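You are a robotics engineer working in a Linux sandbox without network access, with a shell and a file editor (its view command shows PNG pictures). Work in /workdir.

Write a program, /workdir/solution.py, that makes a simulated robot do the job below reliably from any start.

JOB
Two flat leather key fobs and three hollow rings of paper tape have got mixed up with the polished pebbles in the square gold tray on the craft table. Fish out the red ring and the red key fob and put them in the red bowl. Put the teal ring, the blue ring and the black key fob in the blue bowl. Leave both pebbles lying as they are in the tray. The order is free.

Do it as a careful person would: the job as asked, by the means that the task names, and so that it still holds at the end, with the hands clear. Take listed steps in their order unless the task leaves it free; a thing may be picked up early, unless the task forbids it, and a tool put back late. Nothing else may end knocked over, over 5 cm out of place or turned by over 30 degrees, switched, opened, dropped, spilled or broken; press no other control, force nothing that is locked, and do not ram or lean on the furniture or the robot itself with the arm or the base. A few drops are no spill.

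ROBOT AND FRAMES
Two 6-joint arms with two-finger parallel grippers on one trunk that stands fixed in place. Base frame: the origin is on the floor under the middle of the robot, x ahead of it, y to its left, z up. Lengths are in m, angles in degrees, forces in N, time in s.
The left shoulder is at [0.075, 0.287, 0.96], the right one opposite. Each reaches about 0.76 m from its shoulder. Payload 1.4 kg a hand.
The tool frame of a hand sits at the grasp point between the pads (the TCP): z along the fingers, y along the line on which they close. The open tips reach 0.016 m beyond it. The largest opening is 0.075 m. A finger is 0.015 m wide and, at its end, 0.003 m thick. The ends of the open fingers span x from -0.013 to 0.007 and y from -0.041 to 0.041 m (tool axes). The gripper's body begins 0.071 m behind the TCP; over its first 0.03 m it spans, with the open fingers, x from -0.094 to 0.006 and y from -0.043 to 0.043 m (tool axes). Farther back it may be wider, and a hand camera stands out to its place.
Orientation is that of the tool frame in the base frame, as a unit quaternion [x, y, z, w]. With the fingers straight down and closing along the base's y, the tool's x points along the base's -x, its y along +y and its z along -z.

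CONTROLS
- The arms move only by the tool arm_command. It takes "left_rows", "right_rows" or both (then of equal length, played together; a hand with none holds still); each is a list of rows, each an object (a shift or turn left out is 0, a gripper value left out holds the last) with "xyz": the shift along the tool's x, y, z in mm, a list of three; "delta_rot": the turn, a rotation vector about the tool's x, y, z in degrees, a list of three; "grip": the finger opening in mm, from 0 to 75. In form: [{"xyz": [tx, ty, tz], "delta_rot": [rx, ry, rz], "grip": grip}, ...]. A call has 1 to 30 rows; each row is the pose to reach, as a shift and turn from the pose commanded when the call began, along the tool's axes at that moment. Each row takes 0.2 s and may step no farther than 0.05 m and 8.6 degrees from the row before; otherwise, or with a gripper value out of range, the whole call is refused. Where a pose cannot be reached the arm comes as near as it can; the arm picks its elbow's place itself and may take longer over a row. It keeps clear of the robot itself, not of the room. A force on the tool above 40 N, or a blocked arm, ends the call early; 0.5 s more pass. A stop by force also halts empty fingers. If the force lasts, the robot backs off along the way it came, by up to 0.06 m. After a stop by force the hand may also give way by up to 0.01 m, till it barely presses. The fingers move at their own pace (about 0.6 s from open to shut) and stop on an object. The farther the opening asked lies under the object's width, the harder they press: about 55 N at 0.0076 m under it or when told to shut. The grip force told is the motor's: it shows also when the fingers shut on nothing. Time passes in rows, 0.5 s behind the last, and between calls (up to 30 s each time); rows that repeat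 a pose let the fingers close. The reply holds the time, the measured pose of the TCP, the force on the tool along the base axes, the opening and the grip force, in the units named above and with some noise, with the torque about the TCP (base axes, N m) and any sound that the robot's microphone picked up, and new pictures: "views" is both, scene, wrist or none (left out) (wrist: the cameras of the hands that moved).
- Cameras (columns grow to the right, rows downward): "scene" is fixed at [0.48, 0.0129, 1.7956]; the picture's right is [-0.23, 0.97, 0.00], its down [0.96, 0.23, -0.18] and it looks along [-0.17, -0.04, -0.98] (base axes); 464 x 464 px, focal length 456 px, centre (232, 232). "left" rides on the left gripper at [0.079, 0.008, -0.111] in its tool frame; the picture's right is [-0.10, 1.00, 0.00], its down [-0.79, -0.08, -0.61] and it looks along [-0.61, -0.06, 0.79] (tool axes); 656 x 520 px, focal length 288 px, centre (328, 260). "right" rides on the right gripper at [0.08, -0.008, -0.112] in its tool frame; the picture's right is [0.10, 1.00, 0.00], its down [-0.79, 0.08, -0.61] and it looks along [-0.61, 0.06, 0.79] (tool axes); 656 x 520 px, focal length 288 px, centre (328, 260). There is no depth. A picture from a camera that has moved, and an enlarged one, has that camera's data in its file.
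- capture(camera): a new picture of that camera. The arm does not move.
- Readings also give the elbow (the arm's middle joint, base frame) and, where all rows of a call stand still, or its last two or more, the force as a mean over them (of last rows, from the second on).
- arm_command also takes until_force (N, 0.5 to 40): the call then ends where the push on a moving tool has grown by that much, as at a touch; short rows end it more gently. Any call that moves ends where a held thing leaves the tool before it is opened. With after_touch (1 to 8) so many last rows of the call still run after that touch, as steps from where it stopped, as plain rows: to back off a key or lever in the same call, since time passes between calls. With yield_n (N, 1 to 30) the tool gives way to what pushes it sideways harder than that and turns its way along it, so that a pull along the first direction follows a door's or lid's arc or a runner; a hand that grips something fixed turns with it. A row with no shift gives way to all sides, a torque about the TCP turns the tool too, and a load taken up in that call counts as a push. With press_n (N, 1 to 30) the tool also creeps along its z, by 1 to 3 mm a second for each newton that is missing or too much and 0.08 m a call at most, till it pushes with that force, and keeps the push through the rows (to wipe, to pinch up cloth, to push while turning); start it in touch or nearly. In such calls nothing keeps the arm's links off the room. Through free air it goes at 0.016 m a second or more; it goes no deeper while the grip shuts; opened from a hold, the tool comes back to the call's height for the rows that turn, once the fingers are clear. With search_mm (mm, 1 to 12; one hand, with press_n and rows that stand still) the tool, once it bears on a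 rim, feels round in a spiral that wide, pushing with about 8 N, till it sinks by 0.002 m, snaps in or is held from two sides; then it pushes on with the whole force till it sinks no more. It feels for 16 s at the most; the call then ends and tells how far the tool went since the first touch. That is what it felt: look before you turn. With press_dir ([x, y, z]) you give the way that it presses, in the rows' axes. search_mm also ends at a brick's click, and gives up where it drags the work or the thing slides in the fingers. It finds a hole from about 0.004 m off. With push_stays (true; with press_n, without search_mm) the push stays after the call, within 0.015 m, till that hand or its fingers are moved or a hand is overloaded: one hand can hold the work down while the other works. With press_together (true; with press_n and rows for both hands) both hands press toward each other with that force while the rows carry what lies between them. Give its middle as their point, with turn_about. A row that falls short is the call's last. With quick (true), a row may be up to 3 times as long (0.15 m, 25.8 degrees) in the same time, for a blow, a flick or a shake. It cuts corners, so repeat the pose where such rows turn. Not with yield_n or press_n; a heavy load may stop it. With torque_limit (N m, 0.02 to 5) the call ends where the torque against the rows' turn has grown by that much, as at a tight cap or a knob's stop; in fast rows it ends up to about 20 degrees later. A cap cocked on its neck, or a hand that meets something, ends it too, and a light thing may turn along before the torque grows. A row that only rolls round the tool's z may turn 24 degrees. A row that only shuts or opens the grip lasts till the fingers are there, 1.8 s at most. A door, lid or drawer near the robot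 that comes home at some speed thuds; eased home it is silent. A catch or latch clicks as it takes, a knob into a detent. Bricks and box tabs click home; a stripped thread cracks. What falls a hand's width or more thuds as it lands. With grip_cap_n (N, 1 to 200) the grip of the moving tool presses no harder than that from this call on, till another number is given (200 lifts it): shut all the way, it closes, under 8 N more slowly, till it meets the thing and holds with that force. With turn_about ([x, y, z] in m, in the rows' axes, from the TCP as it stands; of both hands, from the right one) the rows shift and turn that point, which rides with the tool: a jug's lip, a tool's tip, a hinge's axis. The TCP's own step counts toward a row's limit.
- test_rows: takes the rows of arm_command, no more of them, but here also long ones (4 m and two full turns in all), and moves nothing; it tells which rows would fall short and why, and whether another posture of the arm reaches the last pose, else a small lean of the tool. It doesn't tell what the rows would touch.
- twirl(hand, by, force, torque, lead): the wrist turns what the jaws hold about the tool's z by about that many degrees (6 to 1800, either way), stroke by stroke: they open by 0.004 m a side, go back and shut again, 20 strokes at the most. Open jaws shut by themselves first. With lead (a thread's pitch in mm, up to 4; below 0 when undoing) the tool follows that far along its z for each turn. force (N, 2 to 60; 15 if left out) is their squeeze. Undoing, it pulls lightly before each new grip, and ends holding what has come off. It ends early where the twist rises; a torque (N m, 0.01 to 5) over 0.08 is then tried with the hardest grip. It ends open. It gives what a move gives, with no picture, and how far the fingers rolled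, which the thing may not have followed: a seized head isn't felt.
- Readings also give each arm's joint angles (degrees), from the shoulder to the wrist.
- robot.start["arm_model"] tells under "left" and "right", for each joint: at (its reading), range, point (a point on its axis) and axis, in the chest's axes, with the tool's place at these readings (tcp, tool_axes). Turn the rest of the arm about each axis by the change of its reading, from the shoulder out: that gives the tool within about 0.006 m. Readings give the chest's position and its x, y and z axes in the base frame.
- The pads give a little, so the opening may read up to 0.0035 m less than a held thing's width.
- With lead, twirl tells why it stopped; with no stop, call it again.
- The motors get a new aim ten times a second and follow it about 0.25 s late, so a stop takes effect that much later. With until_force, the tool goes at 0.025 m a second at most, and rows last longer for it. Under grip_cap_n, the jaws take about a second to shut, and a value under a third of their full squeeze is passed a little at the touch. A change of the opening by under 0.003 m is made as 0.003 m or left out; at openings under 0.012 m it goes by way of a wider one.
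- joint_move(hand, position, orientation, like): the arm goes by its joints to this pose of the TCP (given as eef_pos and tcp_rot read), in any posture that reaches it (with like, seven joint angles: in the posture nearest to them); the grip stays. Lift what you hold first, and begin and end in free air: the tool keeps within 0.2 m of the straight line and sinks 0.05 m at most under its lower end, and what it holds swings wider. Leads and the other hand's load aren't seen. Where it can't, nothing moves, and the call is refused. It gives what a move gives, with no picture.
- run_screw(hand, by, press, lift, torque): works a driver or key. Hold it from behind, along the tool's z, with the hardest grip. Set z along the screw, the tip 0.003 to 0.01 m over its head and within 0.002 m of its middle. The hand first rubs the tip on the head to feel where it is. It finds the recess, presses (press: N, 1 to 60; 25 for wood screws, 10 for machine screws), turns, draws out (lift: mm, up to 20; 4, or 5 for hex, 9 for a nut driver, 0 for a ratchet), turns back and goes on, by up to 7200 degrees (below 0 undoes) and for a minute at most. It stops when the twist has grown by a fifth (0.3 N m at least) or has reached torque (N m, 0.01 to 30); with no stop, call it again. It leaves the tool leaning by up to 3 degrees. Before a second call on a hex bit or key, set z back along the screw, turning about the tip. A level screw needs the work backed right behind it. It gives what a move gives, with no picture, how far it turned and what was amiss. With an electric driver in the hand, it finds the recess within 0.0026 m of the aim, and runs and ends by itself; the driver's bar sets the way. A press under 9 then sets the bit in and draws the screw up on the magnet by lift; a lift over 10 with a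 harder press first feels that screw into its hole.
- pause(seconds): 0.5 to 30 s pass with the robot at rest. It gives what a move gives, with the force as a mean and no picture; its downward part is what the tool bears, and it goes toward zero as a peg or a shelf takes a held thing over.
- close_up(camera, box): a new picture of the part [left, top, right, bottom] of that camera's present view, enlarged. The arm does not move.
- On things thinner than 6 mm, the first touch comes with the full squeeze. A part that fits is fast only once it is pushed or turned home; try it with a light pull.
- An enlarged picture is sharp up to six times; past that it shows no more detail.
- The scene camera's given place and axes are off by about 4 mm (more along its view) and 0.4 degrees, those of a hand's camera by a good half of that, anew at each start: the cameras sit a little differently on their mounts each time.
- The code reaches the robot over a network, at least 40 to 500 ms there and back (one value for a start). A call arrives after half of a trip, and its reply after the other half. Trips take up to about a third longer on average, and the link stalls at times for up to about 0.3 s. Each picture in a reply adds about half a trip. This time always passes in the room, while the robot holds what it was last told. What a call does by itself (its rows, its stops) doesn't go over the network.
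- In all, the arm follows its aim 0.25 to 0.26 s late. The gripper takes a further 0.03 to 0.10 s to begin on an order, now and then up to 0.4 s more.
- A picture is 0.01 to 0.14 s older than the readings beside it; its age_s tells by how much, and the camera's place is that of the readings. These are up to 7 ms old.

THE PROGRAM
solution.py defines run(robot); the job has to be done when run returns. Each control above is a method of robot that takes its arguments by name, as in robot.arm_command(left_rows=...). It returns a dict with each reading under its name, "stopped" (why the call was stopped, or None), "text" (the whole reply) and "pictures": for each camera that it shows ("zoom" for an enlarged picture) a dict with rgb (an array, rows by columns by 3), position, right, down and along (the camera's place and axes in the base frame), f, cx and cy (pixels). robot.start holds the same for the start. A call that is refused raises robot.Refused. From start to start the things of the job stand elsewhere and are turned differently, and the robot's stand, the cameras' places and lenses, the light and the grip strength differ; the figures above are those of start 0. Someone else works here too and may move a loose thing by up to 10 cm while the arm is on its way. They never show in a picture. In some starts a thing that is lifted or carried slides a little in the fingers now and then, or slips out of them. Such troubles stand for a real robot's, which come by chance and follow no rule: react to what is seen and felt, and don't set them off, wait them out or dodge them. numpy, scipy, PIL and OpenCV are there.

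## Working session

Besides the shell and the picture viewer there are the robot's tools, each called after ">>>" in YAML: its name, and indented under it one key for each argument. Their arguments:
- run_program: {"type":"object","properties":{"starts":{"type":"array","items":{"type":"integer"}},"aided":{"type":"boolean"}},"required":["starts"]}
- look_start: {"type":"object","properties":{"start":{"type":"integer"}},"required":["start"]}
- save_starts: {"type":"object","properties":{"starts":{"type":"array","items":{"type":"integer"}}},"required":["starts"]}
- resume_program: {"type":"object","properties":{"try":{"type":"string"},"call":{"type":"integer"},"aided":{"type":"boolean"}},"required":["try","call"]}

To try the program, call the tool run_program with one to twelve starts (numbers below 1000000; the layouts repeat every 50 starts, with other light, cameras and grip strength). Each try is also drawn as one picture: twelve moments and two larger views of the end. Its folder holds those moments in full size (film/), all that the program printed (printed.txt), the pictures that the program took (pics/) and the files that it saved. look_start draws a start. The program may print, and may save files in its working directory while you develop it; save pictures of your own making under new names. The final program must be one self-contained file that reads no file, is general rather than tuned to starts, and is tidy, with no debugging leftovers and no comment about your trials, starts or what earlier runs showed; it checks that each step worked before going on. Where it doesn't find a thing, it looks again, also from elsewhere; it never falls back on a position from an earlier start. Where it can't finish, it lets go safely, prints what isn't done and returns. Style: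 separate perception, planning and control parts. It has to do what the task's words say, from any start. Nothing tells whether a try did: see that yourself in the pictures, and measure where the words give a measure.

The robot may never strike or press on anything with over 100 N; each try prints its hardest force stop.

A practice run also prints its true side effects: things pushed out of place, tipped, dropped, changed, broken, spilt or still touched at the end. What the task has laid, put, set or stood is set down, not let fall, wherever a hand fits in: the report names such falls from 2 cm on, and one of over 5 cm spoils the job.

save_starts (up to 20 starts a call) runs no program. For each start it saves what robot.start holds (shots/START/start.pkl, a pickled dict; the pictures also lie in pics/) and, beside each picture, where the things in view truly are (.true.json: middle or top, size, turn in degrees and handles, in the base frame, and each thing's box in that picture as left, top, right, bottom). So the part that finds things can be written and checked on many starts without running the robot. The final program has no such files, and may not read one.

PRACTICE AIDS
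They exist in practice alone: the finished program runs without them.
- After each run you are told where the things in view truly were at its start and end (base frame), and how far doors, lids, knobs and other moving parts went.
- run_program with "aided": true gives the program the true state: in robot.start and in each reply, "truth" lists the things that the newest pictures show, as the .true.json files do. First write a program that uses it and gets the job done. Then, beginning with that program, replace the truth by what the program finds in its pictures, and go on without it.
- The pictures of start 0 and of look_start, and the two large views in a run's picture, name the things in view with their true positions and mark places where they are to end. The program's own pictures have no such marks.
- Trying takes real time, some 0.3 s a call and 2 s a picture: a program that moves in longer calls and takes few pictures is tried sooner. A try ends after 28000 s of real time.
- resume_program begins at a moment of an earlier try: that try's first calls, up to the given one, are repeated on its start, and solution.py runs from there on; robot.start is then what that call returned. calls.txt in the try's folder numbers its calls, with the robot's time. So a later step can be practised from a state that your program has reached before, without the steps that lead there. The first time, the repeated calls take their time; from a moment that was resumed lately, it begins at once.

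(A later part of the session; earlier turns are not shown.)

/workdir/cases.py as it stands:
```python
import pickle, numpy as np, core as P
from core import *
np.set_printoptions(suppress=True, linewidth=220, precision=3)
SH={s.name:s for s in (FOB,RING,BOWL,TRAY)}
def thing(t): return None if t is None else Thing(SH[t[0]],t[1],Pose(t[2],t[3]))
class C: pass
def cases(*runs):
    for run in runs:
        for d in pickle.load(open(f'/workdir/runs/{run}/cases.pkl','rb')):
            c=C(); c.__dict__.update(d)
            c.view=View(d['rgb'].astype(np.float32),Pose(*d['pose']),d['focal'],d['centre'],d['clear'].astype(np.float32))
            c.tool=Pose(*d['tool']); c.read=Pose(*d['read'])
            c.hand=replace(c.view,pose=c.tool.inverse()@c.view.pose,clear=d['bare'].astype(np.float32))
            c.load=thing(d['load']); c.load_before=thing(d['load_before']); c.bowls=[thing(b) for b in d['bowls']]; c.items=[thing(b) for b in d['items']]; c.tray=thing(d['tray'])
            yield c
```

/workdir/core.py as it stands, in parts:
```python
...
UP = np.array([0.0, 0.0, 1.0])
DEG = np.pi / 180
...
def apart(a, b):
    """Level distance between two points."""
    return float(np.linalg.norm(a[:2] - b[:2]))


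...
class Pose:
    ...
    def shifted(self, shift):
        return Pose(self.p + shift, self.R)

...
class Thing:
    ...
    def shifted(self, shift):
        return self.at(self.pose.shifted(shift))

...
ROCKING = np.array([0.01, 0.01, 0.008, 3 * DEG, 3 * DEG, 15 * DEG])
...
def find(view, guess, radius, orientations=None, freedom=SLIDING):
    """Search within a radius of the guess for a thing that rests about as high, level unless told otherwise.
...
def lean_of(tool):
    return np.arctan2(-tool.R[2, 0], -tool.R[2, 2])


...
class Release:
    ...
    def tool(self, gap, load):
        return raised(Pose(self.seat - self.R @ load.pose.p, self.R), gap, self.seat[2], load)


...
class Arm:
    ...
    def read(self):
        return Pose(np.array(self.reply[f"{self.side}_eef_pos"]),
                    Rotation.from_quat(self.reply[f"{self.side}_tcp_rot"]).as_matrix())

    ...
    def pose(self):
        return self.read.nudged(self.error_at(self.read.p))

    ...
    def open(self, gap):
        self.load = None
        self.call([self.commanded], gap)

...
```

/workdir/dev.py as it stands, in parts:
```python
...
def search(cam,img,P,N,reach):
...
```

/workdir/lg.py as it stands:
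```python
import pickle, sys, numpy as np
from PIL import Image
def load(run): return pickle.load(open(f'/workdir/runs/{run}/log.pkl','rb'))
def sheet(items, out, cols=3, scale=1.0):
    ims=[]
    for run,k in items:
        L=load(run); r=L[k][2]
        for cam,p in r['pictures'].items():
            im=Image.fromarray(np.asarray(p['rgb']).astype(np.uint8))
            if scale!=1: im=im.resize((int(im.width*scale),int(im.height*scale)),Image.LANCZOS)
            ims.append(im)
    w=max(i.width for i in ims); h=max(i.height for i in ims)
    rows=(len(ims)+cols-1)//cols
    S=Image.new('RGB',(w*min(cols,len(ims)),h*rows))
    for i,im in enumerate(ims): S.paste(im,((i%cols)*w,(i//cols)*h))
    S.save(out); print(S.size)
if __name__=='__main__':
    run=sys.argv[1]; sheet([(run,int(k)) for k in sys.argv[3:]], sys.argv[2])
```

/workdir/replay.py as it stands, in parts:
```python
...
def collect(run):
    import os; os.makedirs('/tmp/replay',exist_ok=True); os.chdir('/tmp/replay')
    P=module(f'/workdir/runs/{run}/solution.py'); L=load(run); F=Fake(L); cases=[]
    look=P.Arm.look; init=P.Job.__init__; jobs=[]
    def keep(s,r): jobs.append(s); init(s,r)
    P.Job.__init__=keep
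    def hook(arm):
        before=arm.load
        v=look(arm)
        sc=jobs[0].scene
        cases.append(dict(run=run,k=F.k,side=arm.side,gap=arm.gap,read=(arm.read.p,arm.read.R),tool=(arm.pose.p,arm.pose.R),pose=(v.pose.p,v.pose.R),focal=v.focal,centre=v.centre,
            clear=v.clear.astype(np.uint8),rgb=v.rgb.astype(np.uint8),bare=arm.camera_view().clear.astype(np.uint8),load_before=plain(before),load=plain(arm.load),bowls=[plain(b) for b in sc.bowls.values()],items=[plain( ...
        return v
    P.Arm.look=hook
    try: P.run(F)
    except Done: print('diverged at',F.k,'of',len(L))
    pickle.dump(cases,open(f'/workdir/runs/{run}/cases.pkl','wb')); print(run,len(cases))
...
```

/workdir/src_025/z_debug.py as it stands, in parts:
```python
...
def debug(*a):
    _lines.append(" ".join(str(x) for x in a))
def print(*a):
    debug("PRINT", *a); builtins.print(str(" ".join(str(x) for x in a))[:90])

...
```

```bash
cd /workdir && python3 lg.py 027_start207 view/a.png 123 137 194 && python3 - <<'EOF'
from lg import load
import numpy as np
L=load('027_start207')
for k in list(range(117,141)):
    n,kw,r=L[k]
    if n!='arm_command': continue
    rows=kw.get('left_rows') or kw.get('right_rows')
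    print(k,list(kw)[0],len(rows),np.round(rows[-1]['xyz']),np.round(rows[-1]['delta_rot']),'t',r['clock'],'pos',r['left_eef_pos'],'gap',r['left_finger_gap'],'F',r['left_gripper_force'],r['stopped'] and r['stopped'][:50])
print(L[139][2]['text'])
print(L[119][2]['text'][:400])
EOF
```

```text
(1968, 520)
117 left_rows 1 [0. 0. 0.] [0. 0. 0.] t 227.2 pos [0.4704, 0.0369, 0.825] gap 0.0395 F 10.0 None
118 left_rows 2 [0. 0. 0.] [0. 0. 0.] t 228.4 pos [0.4705, 0.0369, 0.825] gap 0.0395 F 10.4 None
119 left_rows 7 [ 12. -11. -88.] [ 0.  1. -0.] t 230.8 pos [0.4657, 0.0388, 0.8801] gap 0.0395 F 9.7 None
120 left_rows 3 [  3.  -2. -19.] [0. 0. 0.] t 232.0 pos [0.4662, 0.0388, 0.8906] gap 0.0395 F 10.0 None
121 left_rows 2 [ 1. -1. -9.] [0. 0. 0.] t 233.3 pos [0.4649, 0.0406, 0.8987] gap 0.0395 F 9.6 None
122 left_rows 20 [182. -16.  23.] [ -34.  -29. -119.] t 238.1 pos [0.5773, 0.1852, 0.9075] gap 0.0395 F 9.9 None
123 left_rows 1 [0. 0. 0.] [0. 0. 0.] t 239.2 pos [0.5773, 0.1852, 0.9075] gap 0.0395 F 9.6 None
124 left_rows 11 [   6. -230.  -18.] [15.  3. 22.] t 242.5 pos [0.5188, -0.0354, 0.9168] gap 0.0395 F 10.0 None
129 left_rows 11 [ 80. 213. -37.] [-15.  -3. -22.] t 249.8 pos [0.5779, 0.1854, 0.9077] gap 0.0395 F 9.9 None
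130 left_rows 1 [0. 0. 0.] [0. 0. 0.] t 250.8 pos [0.5779, 0.1854, 0.9076] gap 0.0395 F 10.3 None
131 left_rows 11 [   6. -230.  -18.] [15.  3. 22.] t 254.2 pos [0.5195, -0.0355, 0.9163] gap 0.0395 F 9.8 None
136 left_rows 11 [ 81. 213. -37.] [-15.  -3. -22.] t 261.5 pos [0.5764, 0.1856, 0.9068] gap 0.0395 F 10.1 None
137 left_rows 1 [0. 0. 0.] [0. 0. 0.] t 262.5 pos [0.5764, 0.1858, 0.9068] gap 0.0395 F 9.6 None
138 left_rows 11 [   6. -230.  -18.] [15.  3. 22.] t 265.5 pos [0.5706, 0.0984, 0.917] gap 0.0135 F 0.1 stopped in row 4 (left hand): the held thing left 
139 left_rows 1 [0. 0. 0.] [0. 0. 0.] t 266.9 pos [0.5706, 0.0986, 0.9168] gap 0.0239 F 0.1 None
140 left_rows 17 [ 353.  264. -323.] [-21.  33. -68.] t 271.1 pos [0.2242, 0.514, 0.9938] gap 0.0239 F 0.0 None
clock: 266.9
left_eef_pos: [0.5706, 0.0986, 0.9168]
left_tcp_rot: [0.181, 0.937, -0.033, 0.296]
left_force: [0.6, 1.4, 0.5]
left_mean force: [-0.36, 0.0, 0.02]
left_moment: [0.0, 0.01, 0.0]
left_finger_gap: 0.0239
left_gripper_force: 0.1
left_joint angles: [22.4, 42.2, 0.0, 65.2, 38.0, 93.0, -0.3]
left_elbow: [0.2421, 0.2252, 1.1561]
right_eef_pos: [0.2204, -0.501, 1.0003]
right_tcp_rot: [0.397, 0.915, -0.043, 0.047]
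right_force: [-0.2, 0.0, -0.2]
right_mean force: [0.19, 0.22, 0.12]
right_moment: [-0.01, -0.01, -0.01]
right_finger_gap: 0.0237
right_gripper_force: 0.1
right_joint angles: [-49.6, 0.0, 0.0, 99.3, 73.7, 92.1, -2.8]
right_elbow: [0.073, -0.3149, 1.2241]
left joints allow a turn about the tool's z of: [120.0, -120.0]
chest position: [0.0001, 0.0, 0.96]
chest axes: [[1.0, 0.0, 0.0], [0.0, 1.0, 0.0], [0.0, 0.0, 1.0]]
clock: 230.8
left_eef_pos: [0.4657, 0.0388, 0.8801]
left_tcp_rot: [0.911, 0.402, 0.046, -0.082]
left_force: [0.7, 0.0, -2.4]
left_moment: [0.01, -0.03, 0.06]
left_finger_gap: 0.0395
left_gripper_force: 9.7
left_joint angles: [41.0, 61.0, 0.0, 37.6, 87.6, 98.7, -91.0]
left_elbow: [0.2489, 0.1349, 1.0878]
left hand out of reach, approached as far as the arm can: row 6 (row 6: joint 4 at its end (1 i
```

View /workdir/view/a.png

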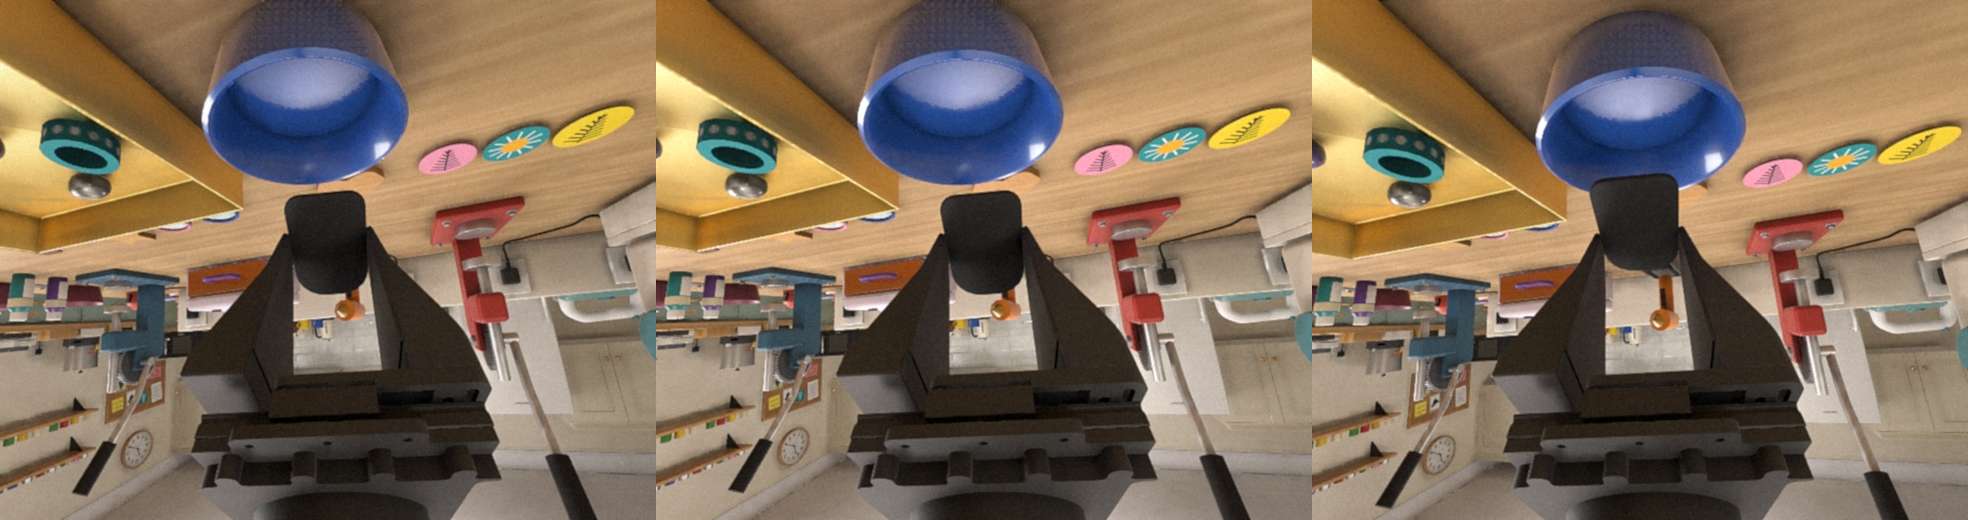

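```bash
cd /workdir && cat > t43.py <<'EOF'
# all slips and test drops: what, where the hand was, where it was seen next
import glob, re, os, sys, pickle, numpy as np
for d in sorted(glob.glob('/workdir/runs/*')):
    if not os.path.exists(d+'/debug.txt'): continue
    T=open(d+'/debug.txt').read().splitlines(); task=None
    ev=[]
    for i,l in enumerate(T):
        if l.startswith('TASK'): task=re.match(r'TASK (.*) \d+',l).group(1) if re.match(r'TASK (.*) \d+',l) else l[5:]; plan=''
        if l.startswith('    plan'): plan=l[9:]
        if l.startswith('TEST DROP') or (l.startswith('PRINT') and ('left the tool' in l or 'left the fingers' in l)):
            nxt=next((m for m in T[i:] if m.startswith('  '+task)),'')
            bowl=next((m for m in T[i:] if m.startswith('  '+('red' if task.startswith('red') else 'blue')+' bowl')),'')
            try:
                p=np.array(re.search(r'\[(.*?)\]',nxt).group(1).split(),float); b=np.array(re.search(r'\[(.*?)\]',bowl).group(1).split(),float); w=f'{np.linalg.norm((p-b)[:2])*1e3:.0f}mm from bowl'+(' IN' if np.linalg.norm((p-b)[:2])<0.05 else '')
            except Exception: w='?'
            prev=[m.strip()[:14] for m in T[max(0,i-4):i-1]]
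            print(os.path.basename(d),'TEST' if 'TEST' in l else 'real',task,'|',w,nxt.split(']')[-1],'|',re.sub(r'closing.*width','w',plan)[:42],'|',re.sub(r'.*(row \d+).*',r'\1',l)[:10],prev[-1:])
EOF
python3 t43.py | cut -c1-190
```

```text
006_start5 real red key fob | 138mm from bowl  tilt 0 | right direct True lean 6 w 0.040 gap 0.058 | row 6 ['rise -1.5 lag ']
006_start5 real red key fob | 145mm from bowl  tilt 0 | right direct True lean 6 w 0.060 gap 0.075 | PRINT Setb ['rise 2.3 lag 7']
006_start7 real red key fob | 135mm from bowl  tilt 0 | right direct True lean 6 w 0.040 gap 0.058 | row 8 ['rise -3.7 lag ']
006_start7 real red key fob | 134mm from bowl  tilt 0 | right direct True lean 3 w 0.061 gap 0.075 | row 1 ['down [ 0.7  0.']
007_start10 TEST red key fob | 15mm from bowl IN  tilt 0 | right direct True lean 6 w 0.040 gap 0.058 | TEST DROP  ['rise 4.9 lag 1']
007_start10 TEST red ring | 72mm from bowl  tilt 84 | right direct True lean 18 w 0.044 gap 0.06 | TEST DROP  ['rise 54.1 lag ']
007_start10 TEST black key fob | 108mm from bowl  tilt 0 | left direct True lean 6 w 0.040 gap 0.058  | TEST DROP  ['rise 55.0 lag ']
007_start10 TEST teal ring | 193mm from bowl  tilt 0 | left direct True lean 21 w 0.044 gap 0.062 | TEST DROP  ['rise 6.7 lag 1']
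007_start10 TEST blue ring | 273mm from bowl  tilt 65 | left direct True lean 12 w 0.044 gap 0.062 | TEST DROP  ['rise 2.7 lag 7']
007_start8 TEST red key fob | 148mm from bowl  tilt 0 | right direct True lean 6 w 0.040 gap 0.058 | TEST DROP  ['rise 2.6 lag 6']
007_start8 TEST red ring | 171mm from bowl  tilt 77 | right direct True lean 21 w 0.044 gap 0.06 | TEST DROP  ['rise 3.2 lag 9']
007_start8 TEST black key fob | 202mm from bowl  tilt 0 | left direct True lean 6 w 0.040 gap 0.058  | TEST DROP  ['rise 3.6 lag 8']
007_start8 TEST teal ring | 27mm from bowl IN  tilt 8 | left direct True lean 21 w 0.044 gap 0.062 | TEST DROP  ['rise 2.6 lag 8']
007_start8 TEST blue ring | 233mm from bowl  tilt 0 | left direct True lean 15 w 0.044 gap 0.062 | TEST DROP  ['rise 53.0 lag ']
007_start9 TEST red key fob | 106mm from bowl  tilt 0 | right direct True lean 6 w 0.040 gap 0.058 | TEST DROP  ['rise 3.8 lag 8']
007_start9 TEST red ring | 191mm from bowl  tilt 0 | right direct True lean 15 w 0.044 gap 0.06 | TEST DROP  ['rise 53.4 lag ']
007_start9 real black key fob | 434mm from bowl  tilt 0 | left direct True lean -6 w 0.041 gap 0.059 | PRINT Setb ['rise 76.8 lag ']
007_start9 TEST teal ring | 204mm from bowl  tilt 0 | left direct True lean 24 w 0.044 gap 0.062 | TEST DROP  ['rise 11.3 lag ']
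007_start9 TEST blue ring | 729mm from bowl  tilt 0 | left direct True lean 9 w 0.044 gap 0.062  | TEST DROP  ['rise 9.1 lag 1']
008_start10 TEST red key fob | 13mm from bowl IN  tilt 0 | right direct True lean 6 w 0.040 gap 0.058 | TEST DROP  ['rise 3.7 lag 9']
008_start10 TEST red ring | 81mm from bowl  tilt 59 | right direct True lean 18 w 0.044 gap 0.06 | TEST DROP  ['rise 53.2 lag ']
008_start10 TEST black key fob | 109mm from bowl  tilt 0 | left direct True lean 6 w 0.040 gap 0.058  | TEST DROP  ['rise 2.7 lag 7']
008_start10 TEST teal ring | 192mm from bowl  tilt 0 | left direct True lean 21 w 0.044 gap 0.062 | TEST DROP  ['rise 6.4 lag 1']
008_start10 TEST blue ring | 33mm from bowl IN  tilt 85 | left direct True lean 15 w 0.044 gap 0.062 | TEST DROP  ['rise 5.8 lag 1']
008_start9 TEST red key fob | 135mm from bowl  tilt 0 | right direct True lean 6 w 0.040 gap 0.058 | TEST DROP  ['rise 3.0 lag 7']
008_start9 TEST red ring | 192mm from bowl  tilt 0 | right direct True lean 15 w 0.044 gap 0.06 | TEST DROP  ['rise 5.0 lag 1']
008_start9 TEST black key fob | 118mm from bowl  tilt 0 | left direct True lean 6 w 0.040 gap 0.058  | TEST DROP  ['rise 4.0 lag 8']
008_start9 TEST teal ring | 124mm from bowl  tilt 0 | left direct True lean 24 w 0.044 gap 0.062 | TEST DROP  ['rise 4.4 lag 9']
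008_start9 TEST blue ring | 25mm from bowl IN  tilt 11 | left direct True lean 12 w 0.044 gap 0.062 | TEST DROP  ['rise 3.6 lag 8']
009_start11 TEST red key fob | 20mm from bowl IN  tilt 0 | right direct True lean 9 w 0.040 gap 0.058 | TEST DROP  ['rise 5.6 lag 1']
009_start11 real red ring | 225mm from bowl  tilt 0 | right direct True lean 27 w 0.044 gap 0.06 | row 6 ['rise 53.0 lag ']
009_start11 TEST red ring | 173mm from bowl  tilt 0 | right direct True lean 24 w 0.044 gap 0.06 | TEST DROP  ['rise 2.3 lag 8']
009_start11 TEST black key fob | 155mm from bowl  tilt 0 | left direct True lean 21 w 0.040 gap 0.058 | TEST DROP  ['rise 55.9 lag ']
009_start11 TEST teal ring | 76mm from bowl  tilt 0 | left direct True lean 30 w 0.044 gap 0.062 | TEST DROP  ['rise 53.9 lag ']
009_start11 real blue ring | 306mm from bowl  tilt 0 | left direct True lean 21 w 0.044 gap 0.062 | row 6 ['rise 53.0 lag ']
009_start11 TEST blue ring | 128mm from bowl  tilt 0 | left direct True lean 18 w 0.044 gap 0.062 | TEST DROP  ['rise 53.6 lag ']
009_start12 real red key fob | 188mm from bowl  tilt 73 | right direct True lean 6 w 0.040 gap 0.058 | row 7 ['rise -5.9 lag ']
009_start12 TEST red ring | 254mm from bowl  tilt 0 | right direct True lean 24 w 0.044 gap 0.06 | TEST DROP  ['rise 51.7 lag ']
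009_start12 TEST black key fob | 16mm from bowl IN  tilt 0 | left direct True lean 6 w 0.040 gap 0.058  | TEST DROP  ['rise 7.6 lag 1']
009_start12 TEST teal ring | 180mm from bowl  tilt 0 | left direct True lean 24 w 0.044 gap 0.062 | TEST DROP  ['rise 6.5 lag 1']
009_start12 TEST blue ring | 85mm from bowl  tilt 90 | left direct True lean 15 w 0.044 gap 0.062 | TEST DROP  ['rise 4.9 lag 9']
009_start13 TEST red key fob | 133mm from bowl  tilt 0 | right direct True lean 6 w 0.040 gap 0.058 | TEST DROP  ['rise 54.3 lag ']
009_start13 TEST red ring | 120mm from bowl  tilt 0 | right direct True lean 21 w 0.044 gap 0.06 | TEST DROP  ['rise 5.3 lag 1']
009_start13 TEST black key fob | 248mm from bowl  tilt 0 | left direct True lean 6 w 0.040 gap 0.058  | TEST DROP  ['rise 2.9 lag 8']
009_start13 TEST teal ring | 130mm from bowl  tilt 0 | left direct True lean 24 w 0.044 gap 0.062 | TEST DROP  ['rise 5.7 lag 1']
009_start13 TEST blue ring | 281mm from bowl  tilt 0 | left direct True lean 15 w 0.044 gap 0.062 | TEST DROP  ['rise 5.5 lag 1']
009_start14 TEST red key fob | 129mm from bowl  tilt 0 | right direct True lean 6 w 0.040 gap 0.058 | TEST DROP  ['rise 2.9 lag 8']
009_start14 TEST red ring | 199mm from bowl  tilt 0 | right direct True lean 24 w 0.044 gap 0.06 | TEST DROP  ['rise 53.5 lag ']
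009_start14 TEST black key fob | 16mm from bowl IN  tilt 0 | left direct True lean 24 w 0.040 gap 0.058 | TEST DROP  ['rise 55.1 lag ']
009_start14 TEST teal ring | 34mm from bowl IN  tilt 74 | left direct True lean 33 w 0.044 gap 0.062 | TEST DROP  ['rise 2.7 lag 9']
009_start14 TEST blue ring | 166mm from bowl  tilt 0 | left direct True lean 18 w 0.044 gap 0.062 | TEST DROP  ['rise 53.0 lag ']
010_start12 TEST red key fob | 153mm from bowl  tilt 59 | right direct True lean 6 w 0.040 gap 0.058 | TEST DROP  ['rise 2.8 lag 8']
010_start12 TEST red ring | 107mm from bowl  tilt 0 | right direct True lean 24 w 0.044 gap 0.06 | TEST DROP  ['rise 51.6 lag ']
010_start12 TEST black key fob | 158mm from bowl  tilt 0 | left direct True lean 6 w 0.040 gap 0.058  | TEST DROP  ['rise 4.5 lag 9']
010_start12 TEST teal ring | 170mm from bowl  tilt 0 | left direct True lean 24 w 0.044 gap 0.062 | TEST DROP  ['rise 4.6 lag 1']
010_start12 TEST blue ring | 184mm from bowl  tilt 0 | left direct True lean 15 w 0.044 gap 0.062 | TEST DROP  ['rise 4.0 lag 9']
010_start15 TEST red key fob | 166mm from bowl  tilt 0 | right direct True lean 6 w 0.040 gap 0.058 | TEST DROP  ['rise 54.0 lag ']
010_start15 real red key fob | 168mm from bowl  tilt 0 | right direct True lean 30 w 0.060 gap 0.07 | row 4 ['short: stopped']
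010_start15 real red key fob | 176mm from bowl  tilt 0 | right direct True lean 30 w 0.060 gap 0.07 | row 1 ['down [ 0.3  0.']
010_start15 TEST red ring | 262mm from bowl  tilt 0 | right direct True lean 27 w 0.044 gap 0.06 | TEST DROP  ['rise 4.3 lag 1']
010_start15 TEST black key fob | 184mm from bowl  tilt 0 | left direct True lean 6 w 0.040 gap 0.058  | TEST DROP  ['rise 3.5 lag 8']
010_start15 TEST teal ring | 225mm from bowl  tilt 0 | left direct True lean 24 w 0.044 gap 0.062 | TEST DROP  ['rise 7.1 lag 1']
010_start15 TEST blue ring | 27mm from bowl IN  tilt 0 | left direct True lean 9 w 0.044 gap 0.062  | TEST DROP  ['rise 3.6 lag 8']
010_start16 TEST red key fob | 135mm from bowl  tilt 0 | right direct True lean 15 w 0.040 gap 0.05 | TEST DROP  ['rise 55.0 lag ']
010_start16 TEST red ring | 167mm from bowl  tilt 0 | right direct True lean 27 w 0.044 gap 0.06 | TEST DROP  ['rise 53.2 lag ']
010_start16 TEST black key fob | 211mm from bowl  tilt 0 | left direct True lean 12 w 0.040 gap 0.058 | TEST DROP  ['rise 54.8 lag ']
010_start16 TEST teal ring | 27mm from bowl IN  tilt 0 | left direct True lean 27 w 0.044 gap 0.062 | TEST DROP  ['rise 3.9 lag 1']
010_start16 TEST blue ring | 269mm from bowl  tilt 0 | left direct True lean 12 w 0.044 gap 0.062 | TEST DROP  ['rise 53.4 lag ']
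010_start17 TEST red key fob | 20mm from bowl IN  tilt 0 | right direct True lean 6 w 0.040 gap 0.058 | TEST DROP  ['rise 4.4 lag 9']
010_start17 real red key fob | 19mm from bowl IN  tilt 0 | right direct True lean 24 w 0.060 gap 0.07 | row 3 ['short: stopped']
010_start17 TEST red ring | 18mm from bowl IN  tilt 0 | right direct True lean 18 w 0.044 gap 0.06 | TEST DROP  ['rise 4.3 lag 1']
010_start17 TEST black key fob | 86mm from bowl  tilt 0 | left direct True lean 6 w 0.040 gap 0.058  | TEST DROP  ['rise 4.7 lag 9']
010_start17 TEST teal ring | 170mm from bowl  tilt 0 | left direct True lean 24 w 0.044 gap 0.062 | TEST DROP  ['rise 6.8 lag 1']
010_start17 TEST blue ring | 152mm from bowl  tilt 0 | left direct True lean 12 w 0.044 gap 0.062 | TEST DROP  ['rise 5.8 lag 1']
010_start18 TEST red key fob | 20mm from bowl IN  tilt 7 | right direct True lean 6 w 0.040 gap 0.058 | TEST DROP  ['rise 3.2 lag 8']
010_start18 TEST red ring | 76mm from bowl  tilt 90 | right direct True lean 24 w 0.044 gap 0.06 | TEST DROP  ['rise 2.3 lag 8']
010_start18 TEST black key fob | 155mm from bowl  tilt 0 | left direct True lean 24 w 0.040 gap 0.058 | TEST DROP  ['rise 55.0 lag ']
010_start18 TEST teal ring | 197mm from bowl  tilt 0 | left direct True lean 33 w 0.044 gap 0.062 | TEST DROP  ['rise 2.5 lag 9']
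010_start18 TEST blue ring | 106mm from bowl  tilt 0 | left direct True lean 21 w 0.044 gap 0.062 | TEST DROP  ['rise 2.2 lag 8']
011_start17 real red key fob | 1mm from bowl IN  tilt 0 | right direct True lean 6 w 0.040 gap 0.058 | row 6 ['rise 53.7 lag ']
017_start114 real blue ring | 27mm from bowl IN  tilt 0 | left direct True lean 18 w 0.044 gap 0.062 | row 4 ['rise 2.7 lag 7']
017_start65 real red key fob | 84mm from bowl  tilt 0 | right direct True lean 6 w 0.040 gap 0.058 | row 12 ['rise -3.0 lag ']
017_start65 real red ring | 279mm from bowl  tilt 0 | right direct True lean 24 w 0.044 gap 0.06 | row 6 ['rise 53.0 lag ']
017_start65 real black key fob | 14mm from bowl IN  tilt 0 | left direct True lean 6 w 0.040 gap 0.058  | row 16 ['rise -2.7 lag ']
017_start65 real teal ring | 391mm from bowl  tilt 0 | left direct True lean 24 w 0.044 gap 0.062 | row 2 ['down [ 0.9 -0.']
019_start51 TEST red key fob | 192mm from bowl  tilt 0 | right direct True lean 6 w 0.040 gap 0.058 | TEST DROP  ['rise 2.6 lag 6']
019_start51 TEST red ring | 107mm from bowl  tilt 0 | right direct True lean 15 w 0.044 gap 0.06 | TEST DROP  ['rise 4.9 lag 9']
019_start51 TEST black key fob | 105mm from bowl  tilt 0 | left direct True lean 6 w 0.040 gap 0.058  | TEST DROP  ['rise 2.9 lag 7']
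019_start51 TEST teal ring | 195mm from bowl  tilt 0 | left direct True lean 24 w 0.044 gap 0.062 | TEST DROP  ['rise 4.5 lag 1']
019_start51 TEST blue ring | 20mm from bowl IN  tilt 0 | left direct True lean 12 w 0.044 gap 0.062 | TEST DROP  ['rise 3.4 lag 8']
019_start53 TEST red key fob | 14mm from bowl IN  tilt 0 | right direct True lean 6 w 0.040 gap 0.058 | TEST DROP  ['rise 2.8 lag 8']
019_start53 real red key fob | 9mm from bowl IN  tilt 0 | right direct True lean 18 w 0.040 gap 0.05 | row 7 ['rise 67.0 lag ']
019_start53 real red key fob | 10mm from bowl IN  tilt 0 | right direct True lean 18 w 0.040 gap 0.05 | row 7 ['rise 67.1 lag ']
019_start53 TEST red ring | 39mm from bowl IN  tilt 80 | right direct True lean 18 w 0.044 gap 0.06 | TEST DROP  ['rise 68.0 lag ']
019_start53 TEST black key fob | 44mm from bowl IN  tilt 0 | left direct True lean 6 w 0.040 gap 0.058  | TEST DROP  ['rise 5.1 lag 1']
019_start53 TEST teal ring | 131mm from bowl  tilt 0 | left direct True lean 27 w 0.044 gap 0.062 | TEST DROP  ['rise 5.8 lag 1']
019_start53 real teal ring | 85mm from bowl  tilt 0 | left direct True lean 27 w 0.044 gap 0.062 | row 6 ['rise -4.2 lag ']
019_start53 TEST blue ring | 26mm from bowl IN  tilt 31 | left direct True lean 12 w 0.044 gap 0.062 | TEST DROP  ['rise 4.8 lag 9']
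019_start55 TEST red key fob | 68mm from bowl  tilt 0 | right direct True lean 6 w 0.040 gap 0.058 | TEST DROP  ['rise 4.4 lag 8']
019_start55 TEST red ring | 67mm from bowl  tilt 0 | right direct True lean 15 w 0.044 gap 0.06 | TEST DROP  ['rise 5.1 lag 1']
019_start55 TEST black key fob | 18mm from bowl IN  tilt 0 | left direct True lean 6 w 0.040 gap 0.058  | TEST DROP  ['rise 3.8 lag 8']
019_start55 TEST teal ring | 257mm from bowl  tilt 0 | left direct True lean 24 w 0.044 gap 0.062 | TEST DROP  ['rise 4.2 lag 9']
019_start55 TEST blue ring | 148mm from bowl  tilt 0 | left direct True lean 12 w 0.044 gap 0.062 | TEST DROP  ['rise 3.6 lag 8']
019_start61 TEST red key fob | 157mm from bowl  tilt 0 | right direct True lean 9 w 0.040 gap 0.058 | TEST DROP  ['rise 5.1 lag 1']
019_start61 TEST red ring | 177mm from bowl  tilt 0 | right direct True lean 27 w 0.044 gap 0.06 | TEST DROP  ['rise 5.0 lag 1']
019_start61 TEST black key fob | 146mm from bowl  tilt 0 | left direct True lean 24 w 0.040 gap 0.058 | TEST DROP  ['rise 69.5 lag ']
019_start61 TEST teal ring | 171mm from bowl  tilt 0 | left direct True lean 30 w 0.044 gap 0.062 | TEST DROP  ['rise 67.4 lag ']
019_start61 TEST blue ring | 133mm from bowl  tilt 0 | left direct True lean 18 w 0.044 gap 0.062 | TEST DROP  ['rise 68.9 lag ']
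019_start63 TEST red key fob | 192mm from bowl  tilt 0 | right direct True lean 6 w 0.040 gap 0.058 | TEST DROP  ['rise 3.8 lag 8']
019_start63 TEST red ring | 121mm from bowl  tilt 0 | right direct True lean 21 w 0.044 gap 0.06 | TEST DROP  ['rise 67.1 lag ']
019_start63 TEST black key fob | 135mm from bowl  tilt 0 | left direct True lean 6 w 0.040 gap 0.058  | TEST DROP  ['rise 3.1 lag 8']
019_start63 TEST teal ring | 109mm from bowl  tilt 0 | left direct True lean 24 w 0.044 gap 0.062 | TEST DROP  ['rise 4.9 lag 1']
019_start63 TEST blue ring | 142mm from bowl  tilt 0 | left direct True lean 15 w 0.044 gap 0.062 | TEST DROP  ['rise 4.3 lag 9']
019_start67 TEST red key fob | 18mm from bowl IN  tilt 0 | right direct True lean 6 w 0.040 gap 0.058 | TEST DROP  ['rise 4.3 lag 9']
019_start67 TEST red ring | 105mm from bowl  tilt 90 | right direct True lean 18 w 0.044 gap 0.06 | TEST DROP  ['rise 66.9 lag ']
019_start67 TEST black key fob | 16mm from bowl IN  tilt 0 | left direct True lean 6 w 0.040 gap 0.058  | TEST DROP  ['rise 68.4 lag ']
019_start67 TEST teal ring | 129mm from bowl  tilt 90 | left direct True lean 21 w 0.044 gap 0.062 | TEST DROP  ['rise 2.3 lag 8']
019_start67 TEST blue ring | 28mm from bowl IN  tilt 0 | left direct True lean 21 w 0.044 gap 0.062 | TEST DROP  ['rise 4.6 lag 9']
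023_start70 TEST red key fob | 139mm from bowl  tilt 0 | right direct True lean 6 w 0.040 gap 0.058 | TEST DROP  ['rise 3.9 lag 8']
023_start70 TEST red ring | 101mm from bowl  tilt 0 | right direct True lean 18 w 0.044 gap 0.06 | TEST DROP  ['rise 7.8 lag 1']
023_start70 real black key fob | 202mm from bowl  tilt 0 | left direct True lean 9 w 0.040 gap 0.058  | row 4 ['rise -12.8 lag']
023_start70 TEST teal ring | 221mm from bowl  tilt 0 | left direct True lean 24 w 0.044 gap 0.062 | TEST DROP  ['rise 68.2 lag ']
023_start70 real blue ring | 308mm from bowl  tilt 0 | left direct True lean 15 w 0.044 gap 0.062 | row 7 ['rise 67.3 lag ']
023_start70 TEST blue ring | 227mm from bowl  tilt 0 | left direct True lean 24 w 0.044 gap 0.062 | TEST DROP  ['rise 3.7 lag 9']
023_start71 TEST red key fob | 97mm from bowl  tilt 0 | right direct True lean 6 w 0.040 gap 0.058 | TEST DROP  ['rise 3.1 lag 8']
023_start71 TEST red ring | 152mm from bowl  tilt 90 | right direct True lean 15 w 0.044 gap 0.06 | TEST DROP  ['rise 66.5 lag ']
023_start71 TEST black key fob | 127mm from bowl  tilt 0 | left direct True lean 6 w 0.040 gap 0.058  | TEST DROP  ['rise 4.0 lag 8']
023_start71 TEST teal ring | 267mm from bowl  tilt 0 | left direct True lean 24 w 0.044 gap 0.062 | TEST DROP  ['rise 5.2 lag 1']
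023_start71 TEST blue ring | 31mm from bowl IN  tilt 87 | left direct True lean 12 w 0.044 gap 0.062 | TEST DROP  ['rise 2.2 lag 6']
023_start72 TEST red key fob | 123mm from bowl  tilt 0 | right direct True lean 12 w 0.040 gap 0.05 | TEST DROP  ['rise 4.5 lag 9']
023_start72 TEST red ring | 91mm from bowl  tilt 0 | right direct True lean 27 w 0.044 gap 0.06 | TEST DROP  ['rise 5.3 lag 1']
023_start72 TEST black key fob | 176mm from bowl  tilt 0 | left direct True lean 6 w 0.040 gap 0.058  | TEST DROP  ['rise 4.1 lag 8']
023_start72 TEST teal ring | 6mm from bowl IN  tilt 0 | left direct True lean 24 w 0.044 gap 0.062 | TEST DROP  ['rise 5.6 lag 1']
023_start72 TEST blue ring | 200mm from bowl  tilt 0 | left direct True lean 9 w 0.044 gap 0.062  | TEST DROP  ['rise 3.7 lag 8']
023_start73 TEST red key fob | 155mm from bowl  tilt 0 | right direct True lean 24 w 0.040 gap 0.05 | TEST DROP  ['rise 69.5 lag ']
023_start73 TEST red ring | 151mm from bowl  tilt 0 | right direct True lean 33 w 0.044 gap 0.06 | TEST DROP  ['rise 69.0 lag ']
023_start73 TEST black key fob | 6mm from bowl IN  tilt 0 | left direct True lean 6 w 0.040 gap 0.058  | TEST DROP  ['rise 68.4 lag ']
023_start73 TEST teal ring | 108mm from bowl  tilt 0 | left direct True lean 24 w 0.044 gap 0.062 | TEST DROP  ['rise 6.7 lag 1']
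023_start73 TEST blue ring | 119mm from bowl  tilt 0 | left direct True lean 12 w 0.044 gap 0.062 | TEST DROP  ['rise 5.2 lag 1']
023_start74 TEST red key fob | 101mm from bowl  tilt 0 | right direct True lean 6 w 0.040 gap 0.058 | TEST DROP  ['rise 4.3 lag 9']
023_start74 TEST red ring | 30mm from bowl IN  tilt 57 | right direct True lean 30 w 0.044 gap 0.06 | TEST DROP  ['rise 7.5 lag 1']
023_start74 TEST black key fob | 154mm from bowl  tilt 0 | left direct True lean 6 w 0.040 gap 0.058  | TEST DROP  ['rise 4.2 lag 9']
023_start74 TEST teal ring | 34mm from bowl IN  tilt 65 | left direct True lean 21 w 0.044 gap 0.062 | TEST DROP  ['rise 2.6 lag 8']
023_start74 TEST blue ring | 194mm from bowl  tilt 0 | left direct True lean 9 w 0.044 gap 0.062  | TEST DROP  ['rise 3.7 lag 8']
023_start75 TEST red key fob | 2mm from bowl IN  tilt 0 | right direct True lean 12 w 0.040 gap 0.05 | TEST DROP  ['rise 4.8 lag 1']
023_start75 TEST red ring | 129mm from bowl  tilt 0 | right direct True lean 24 w 0.044 gap 0.06 | TEST DROP  ['rise 4.1 lag 1']
023_start75 TEST black key fob | 6mm from bowl IN  tilt 0 | left direct True lean 21 w 0.060 gap 0.075 | TEST DROP  ['rise 68.9 lag ']
023_start75 TEST teal ring | 144mm from bowl  tilt 0 | left direct True lean 33 w 0.044 gap 0.062 | TEST DROP  ['rise 67.6 lag ']
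023_start75 TEST blue ring | 257mm from bowl  tilt 0 | left direct True lean 18 w 0.044 gap 0.062 | TEST DROP  ['rise 67.0 lag ']
024_start74 real blue ring | 24mm from bowl IN  tilt 0 | left direct True lean 12 w 0.044 gap 0.062 | row 4 ['down [ -2.2   ']
025_start103 real red ring | 198mm from bowl  tilt 0 | right direct True lean 18 w 0.044 gap 0.06 | row 7 ['rise 67.4 lag ']
025_start103 real red ring | 199mm from bowl  tilt 0 | right direct True lean 18 w 0.044 gap 0.06 | row 7 ['rise 68.3 lag ']
025_start103 real black key fob | 2mm from bowl IN  tilt 0 | left direct True lean 6 w 0.040 gap 0.058  | row 3 ['miss [ -0.2   ']
025_start105 real red key fob | 1mm from bowl IN  tilt 0 | right direct True lean 6 w 0.040 gap 0.058 | row 3 ['down [  0.5   ']
025_start107 real red ring | 250mm from bowl  tilt 0 | right direct True lean 24 w 0.044 gap 0.06 | row 7 ['rise 66.8 lag ']
025_start109 real red key fob | 112mm from bowl  tilt 0 | right direct True lean 6 w 0.040 gap 0.058 | row 9 ['rise -4.8 lag ']
025_start109 real teal ring | 222mm from bowl  tilt 0 | left direct True lean 24 w 0.044 gap 0.062 | row 7 ['rise 67.7 lag ']
025_start110 real red key fob | 88mm from bowl  tilt 68 | right direct True lean 6 w 0.040 gap 0.058 | row 9 ['rise -6.0 lag ']
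027_start169 real red key fob | 238mm from bowl  tilt 0 | right direct True lean 24 w 0.040 gap 0.05 | row 4 ['rise -11.8 lag']
027_start207 real black key fob | 196mm from bowl  tilt 0 | right direct False lean 30 w 0.040 gap 0.0 | row 9 ['rise -9.7 lag ']
027_start207 real black key fob | 19mm from bowl IN  tilt 0 | left direct True lean -6 w 0.040 gap 0.058 | row 4 ['rise -0.9 lag ']
```

```bash
cd /workdir && sed -i 's/    P.Arm.look=hook/    P.Arm.look=hook; F.L=L[:int(sys.argv[2])] if len(sys.argv)>2 else L/' replay.py && (timeout 560 python3 replay.py 027_start207 140 & (python3 replay.py 026_start107; python3 replay.py 026_start119; python3 replay.py 026_start157; python3 replay.py 026_start118) ; wait); ls runs/*/cases.pkl
```

```text
Setback: stopped in row 9 (right hand): the held thing left the tool; the commanded pose i
Setback: stopped in row 4 (left hand): the held thing left the tool; the commanded pose is
diverged at 140 of 348
027_start207 15
Done: all five things were set down and seen in their bowls.
026_start107 21
Done: all five things were set down and seen in their bowls.
026_start119 20
Setback: the black key fob is not where it was
Setback: the black key fob is not where it was
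Done: all five things were set down and seen in their bowls.
026_start157 24
Setback: the blue ring is not where it was
Done: all five things were set down and seen in their bowls.
026_start118 22
runs/005_start0/cases.pkl
runs/005_start19/cases.pkl
runs/005_start2/cases.pkl
runs/006_start1/cases.pkl
runs/006_start3/cases.pkl
runs/006_start4/cases.pkl
runs/006_start5/cases.pkl
runs/006_start6/cases.pkl
runs/006_start7/cases.pkl
runs/007_start8/cases.pkl
runs/007_start9/cases.pkl
runs/008_start10/cases.pkl
runs/008_start9/cases.pkl
runs/009_start11/cases.pkl
runs/009_start12/cases.pkl
runs/009_start13/cases.pkl
runs/009_start14/cases.pkl
runs/010_start12/cases.pkl
runs/010_start15/cases.pkl
runs/010_start16/cases.pkl
runs/010_start17/cases.pkl
runs/010_start18/cases.pkl
runs/017_start114/cases.pkl
runs/017_start115/cases.pkl
runs/017_start59/cases.pkl
runs/017_start60/cases.pkl
runs/017_start65/cases.pkl
runs/017_start70152/cases.pkl
runs/017_start70158/cases.pkl
runs/017_start70164/cases.pkl
runs/026_start107/cases.pkl
runs/026_start118/cases.pkl
runs/026_start119/cases.pkl
runs/026_start157/cases.pkl
runs/027_start207/cases.pkl
```

```bash
cd /workdir && cat > t44.py <<'EOF'
# bowl sightings with a load: quality by assumed height
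from cases import *; import sys
for c in cases(*sys.argv[1:]):
    if c.load is None: continue
    b=min(c.bowls,key=lambda b:apart(b.pose.p,c.tool.p))
    out=[]
    for h in (0,-0.012,0.012):
        q,s=find(c.view,b.shifted(h*UP),0.12,freedom=ROCKING); out.append((q,s))
        if h==0 and q>0.85: break
    if len(out)>1: print(c.run,c.k,'lean',round(lean_of(c.tool)/DEG),' | '.join(f'{q:.2f} {((s.pose.p-b.pose.p)*1e3).round()} t{s.tilt/DEG:.0f}' for q,s in out),flush=True)
EOF
(python3 t44.py 027_start207 026_start107 026_start118 026_start119 026_start157 010_start15 010_start16 010_start17 010_start18 > /tmp/a.txt & python3 t44.py 017_start114 017_start115 017_start59 017_start60 017_start65 017_start70152 017_start70158 017_start70164 009_start11 009_start14 > /tmp/b.txt; wait; cat /tmp/a.txt /tmp/b.txt); grep -h "^    bowl 0\.[0-7]" runs/0{18,19,22,23,25}*/debug.txt | sort | head -40
```

```text
027_start207 123 lean 40 0.45 [-21. -10. -10.] t6 | 0.98 [  4. -10. -17.] t1 | 0.39 [-25. -11.  -7.] t7
027_start207 130 lean 40 0.32 [-13.  -9. -13.] t5 | 1.00 [  4. -10. -17.] t1 | 0.38 [-25.  -0.  -7.] t6
027_start207 137 lean 40 0.41 [-10.  -7. -16.] t6 | 0.94 [  4. -11. -18.] t1 | 0.29 [-25. -13.  -8.] t8
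026_start107 137 lean 36 0.61 [ 5. -1. -1.] t4 | 0.94 [13. -2. -7.] t0 | 0.02 [-33.  15.   9.] t1
009_start11 138 lean 36 0.74 [-0.  1. -0.] t0 | 0.00 [-17. -54. -12.] t0 | 0.08 [ 32. -44.  13.] t13
009_start14 58 lean 9 0.85 [ 0. -0. -1.] t1 | 0.88 [ 0. -0. -2.] t1 | 0.37 [-13.   9.  13.] t7
    bowl 0.45 [-2.7 28.7 12.7] tilt 9
    bowl 0.47 [-1.  32.8 16.8] tilt 7
    bowl 0.50 [-1.8 30.2 13.9] tilt 9
    bowl 0.51 [-1.5 29.9 14. ] tilt 9
    bowl 0.59 [ 0.7 -2.1 -1.3] tilt 1
    bowl 0.62 [ 0.4 -3.4 -3.5] tilt 1
    bowl 0.77 [-1.5  0.7  0.4] tilt 1
    bowl 0.79 [-7.6  0.8  0.9] tilt 3
```

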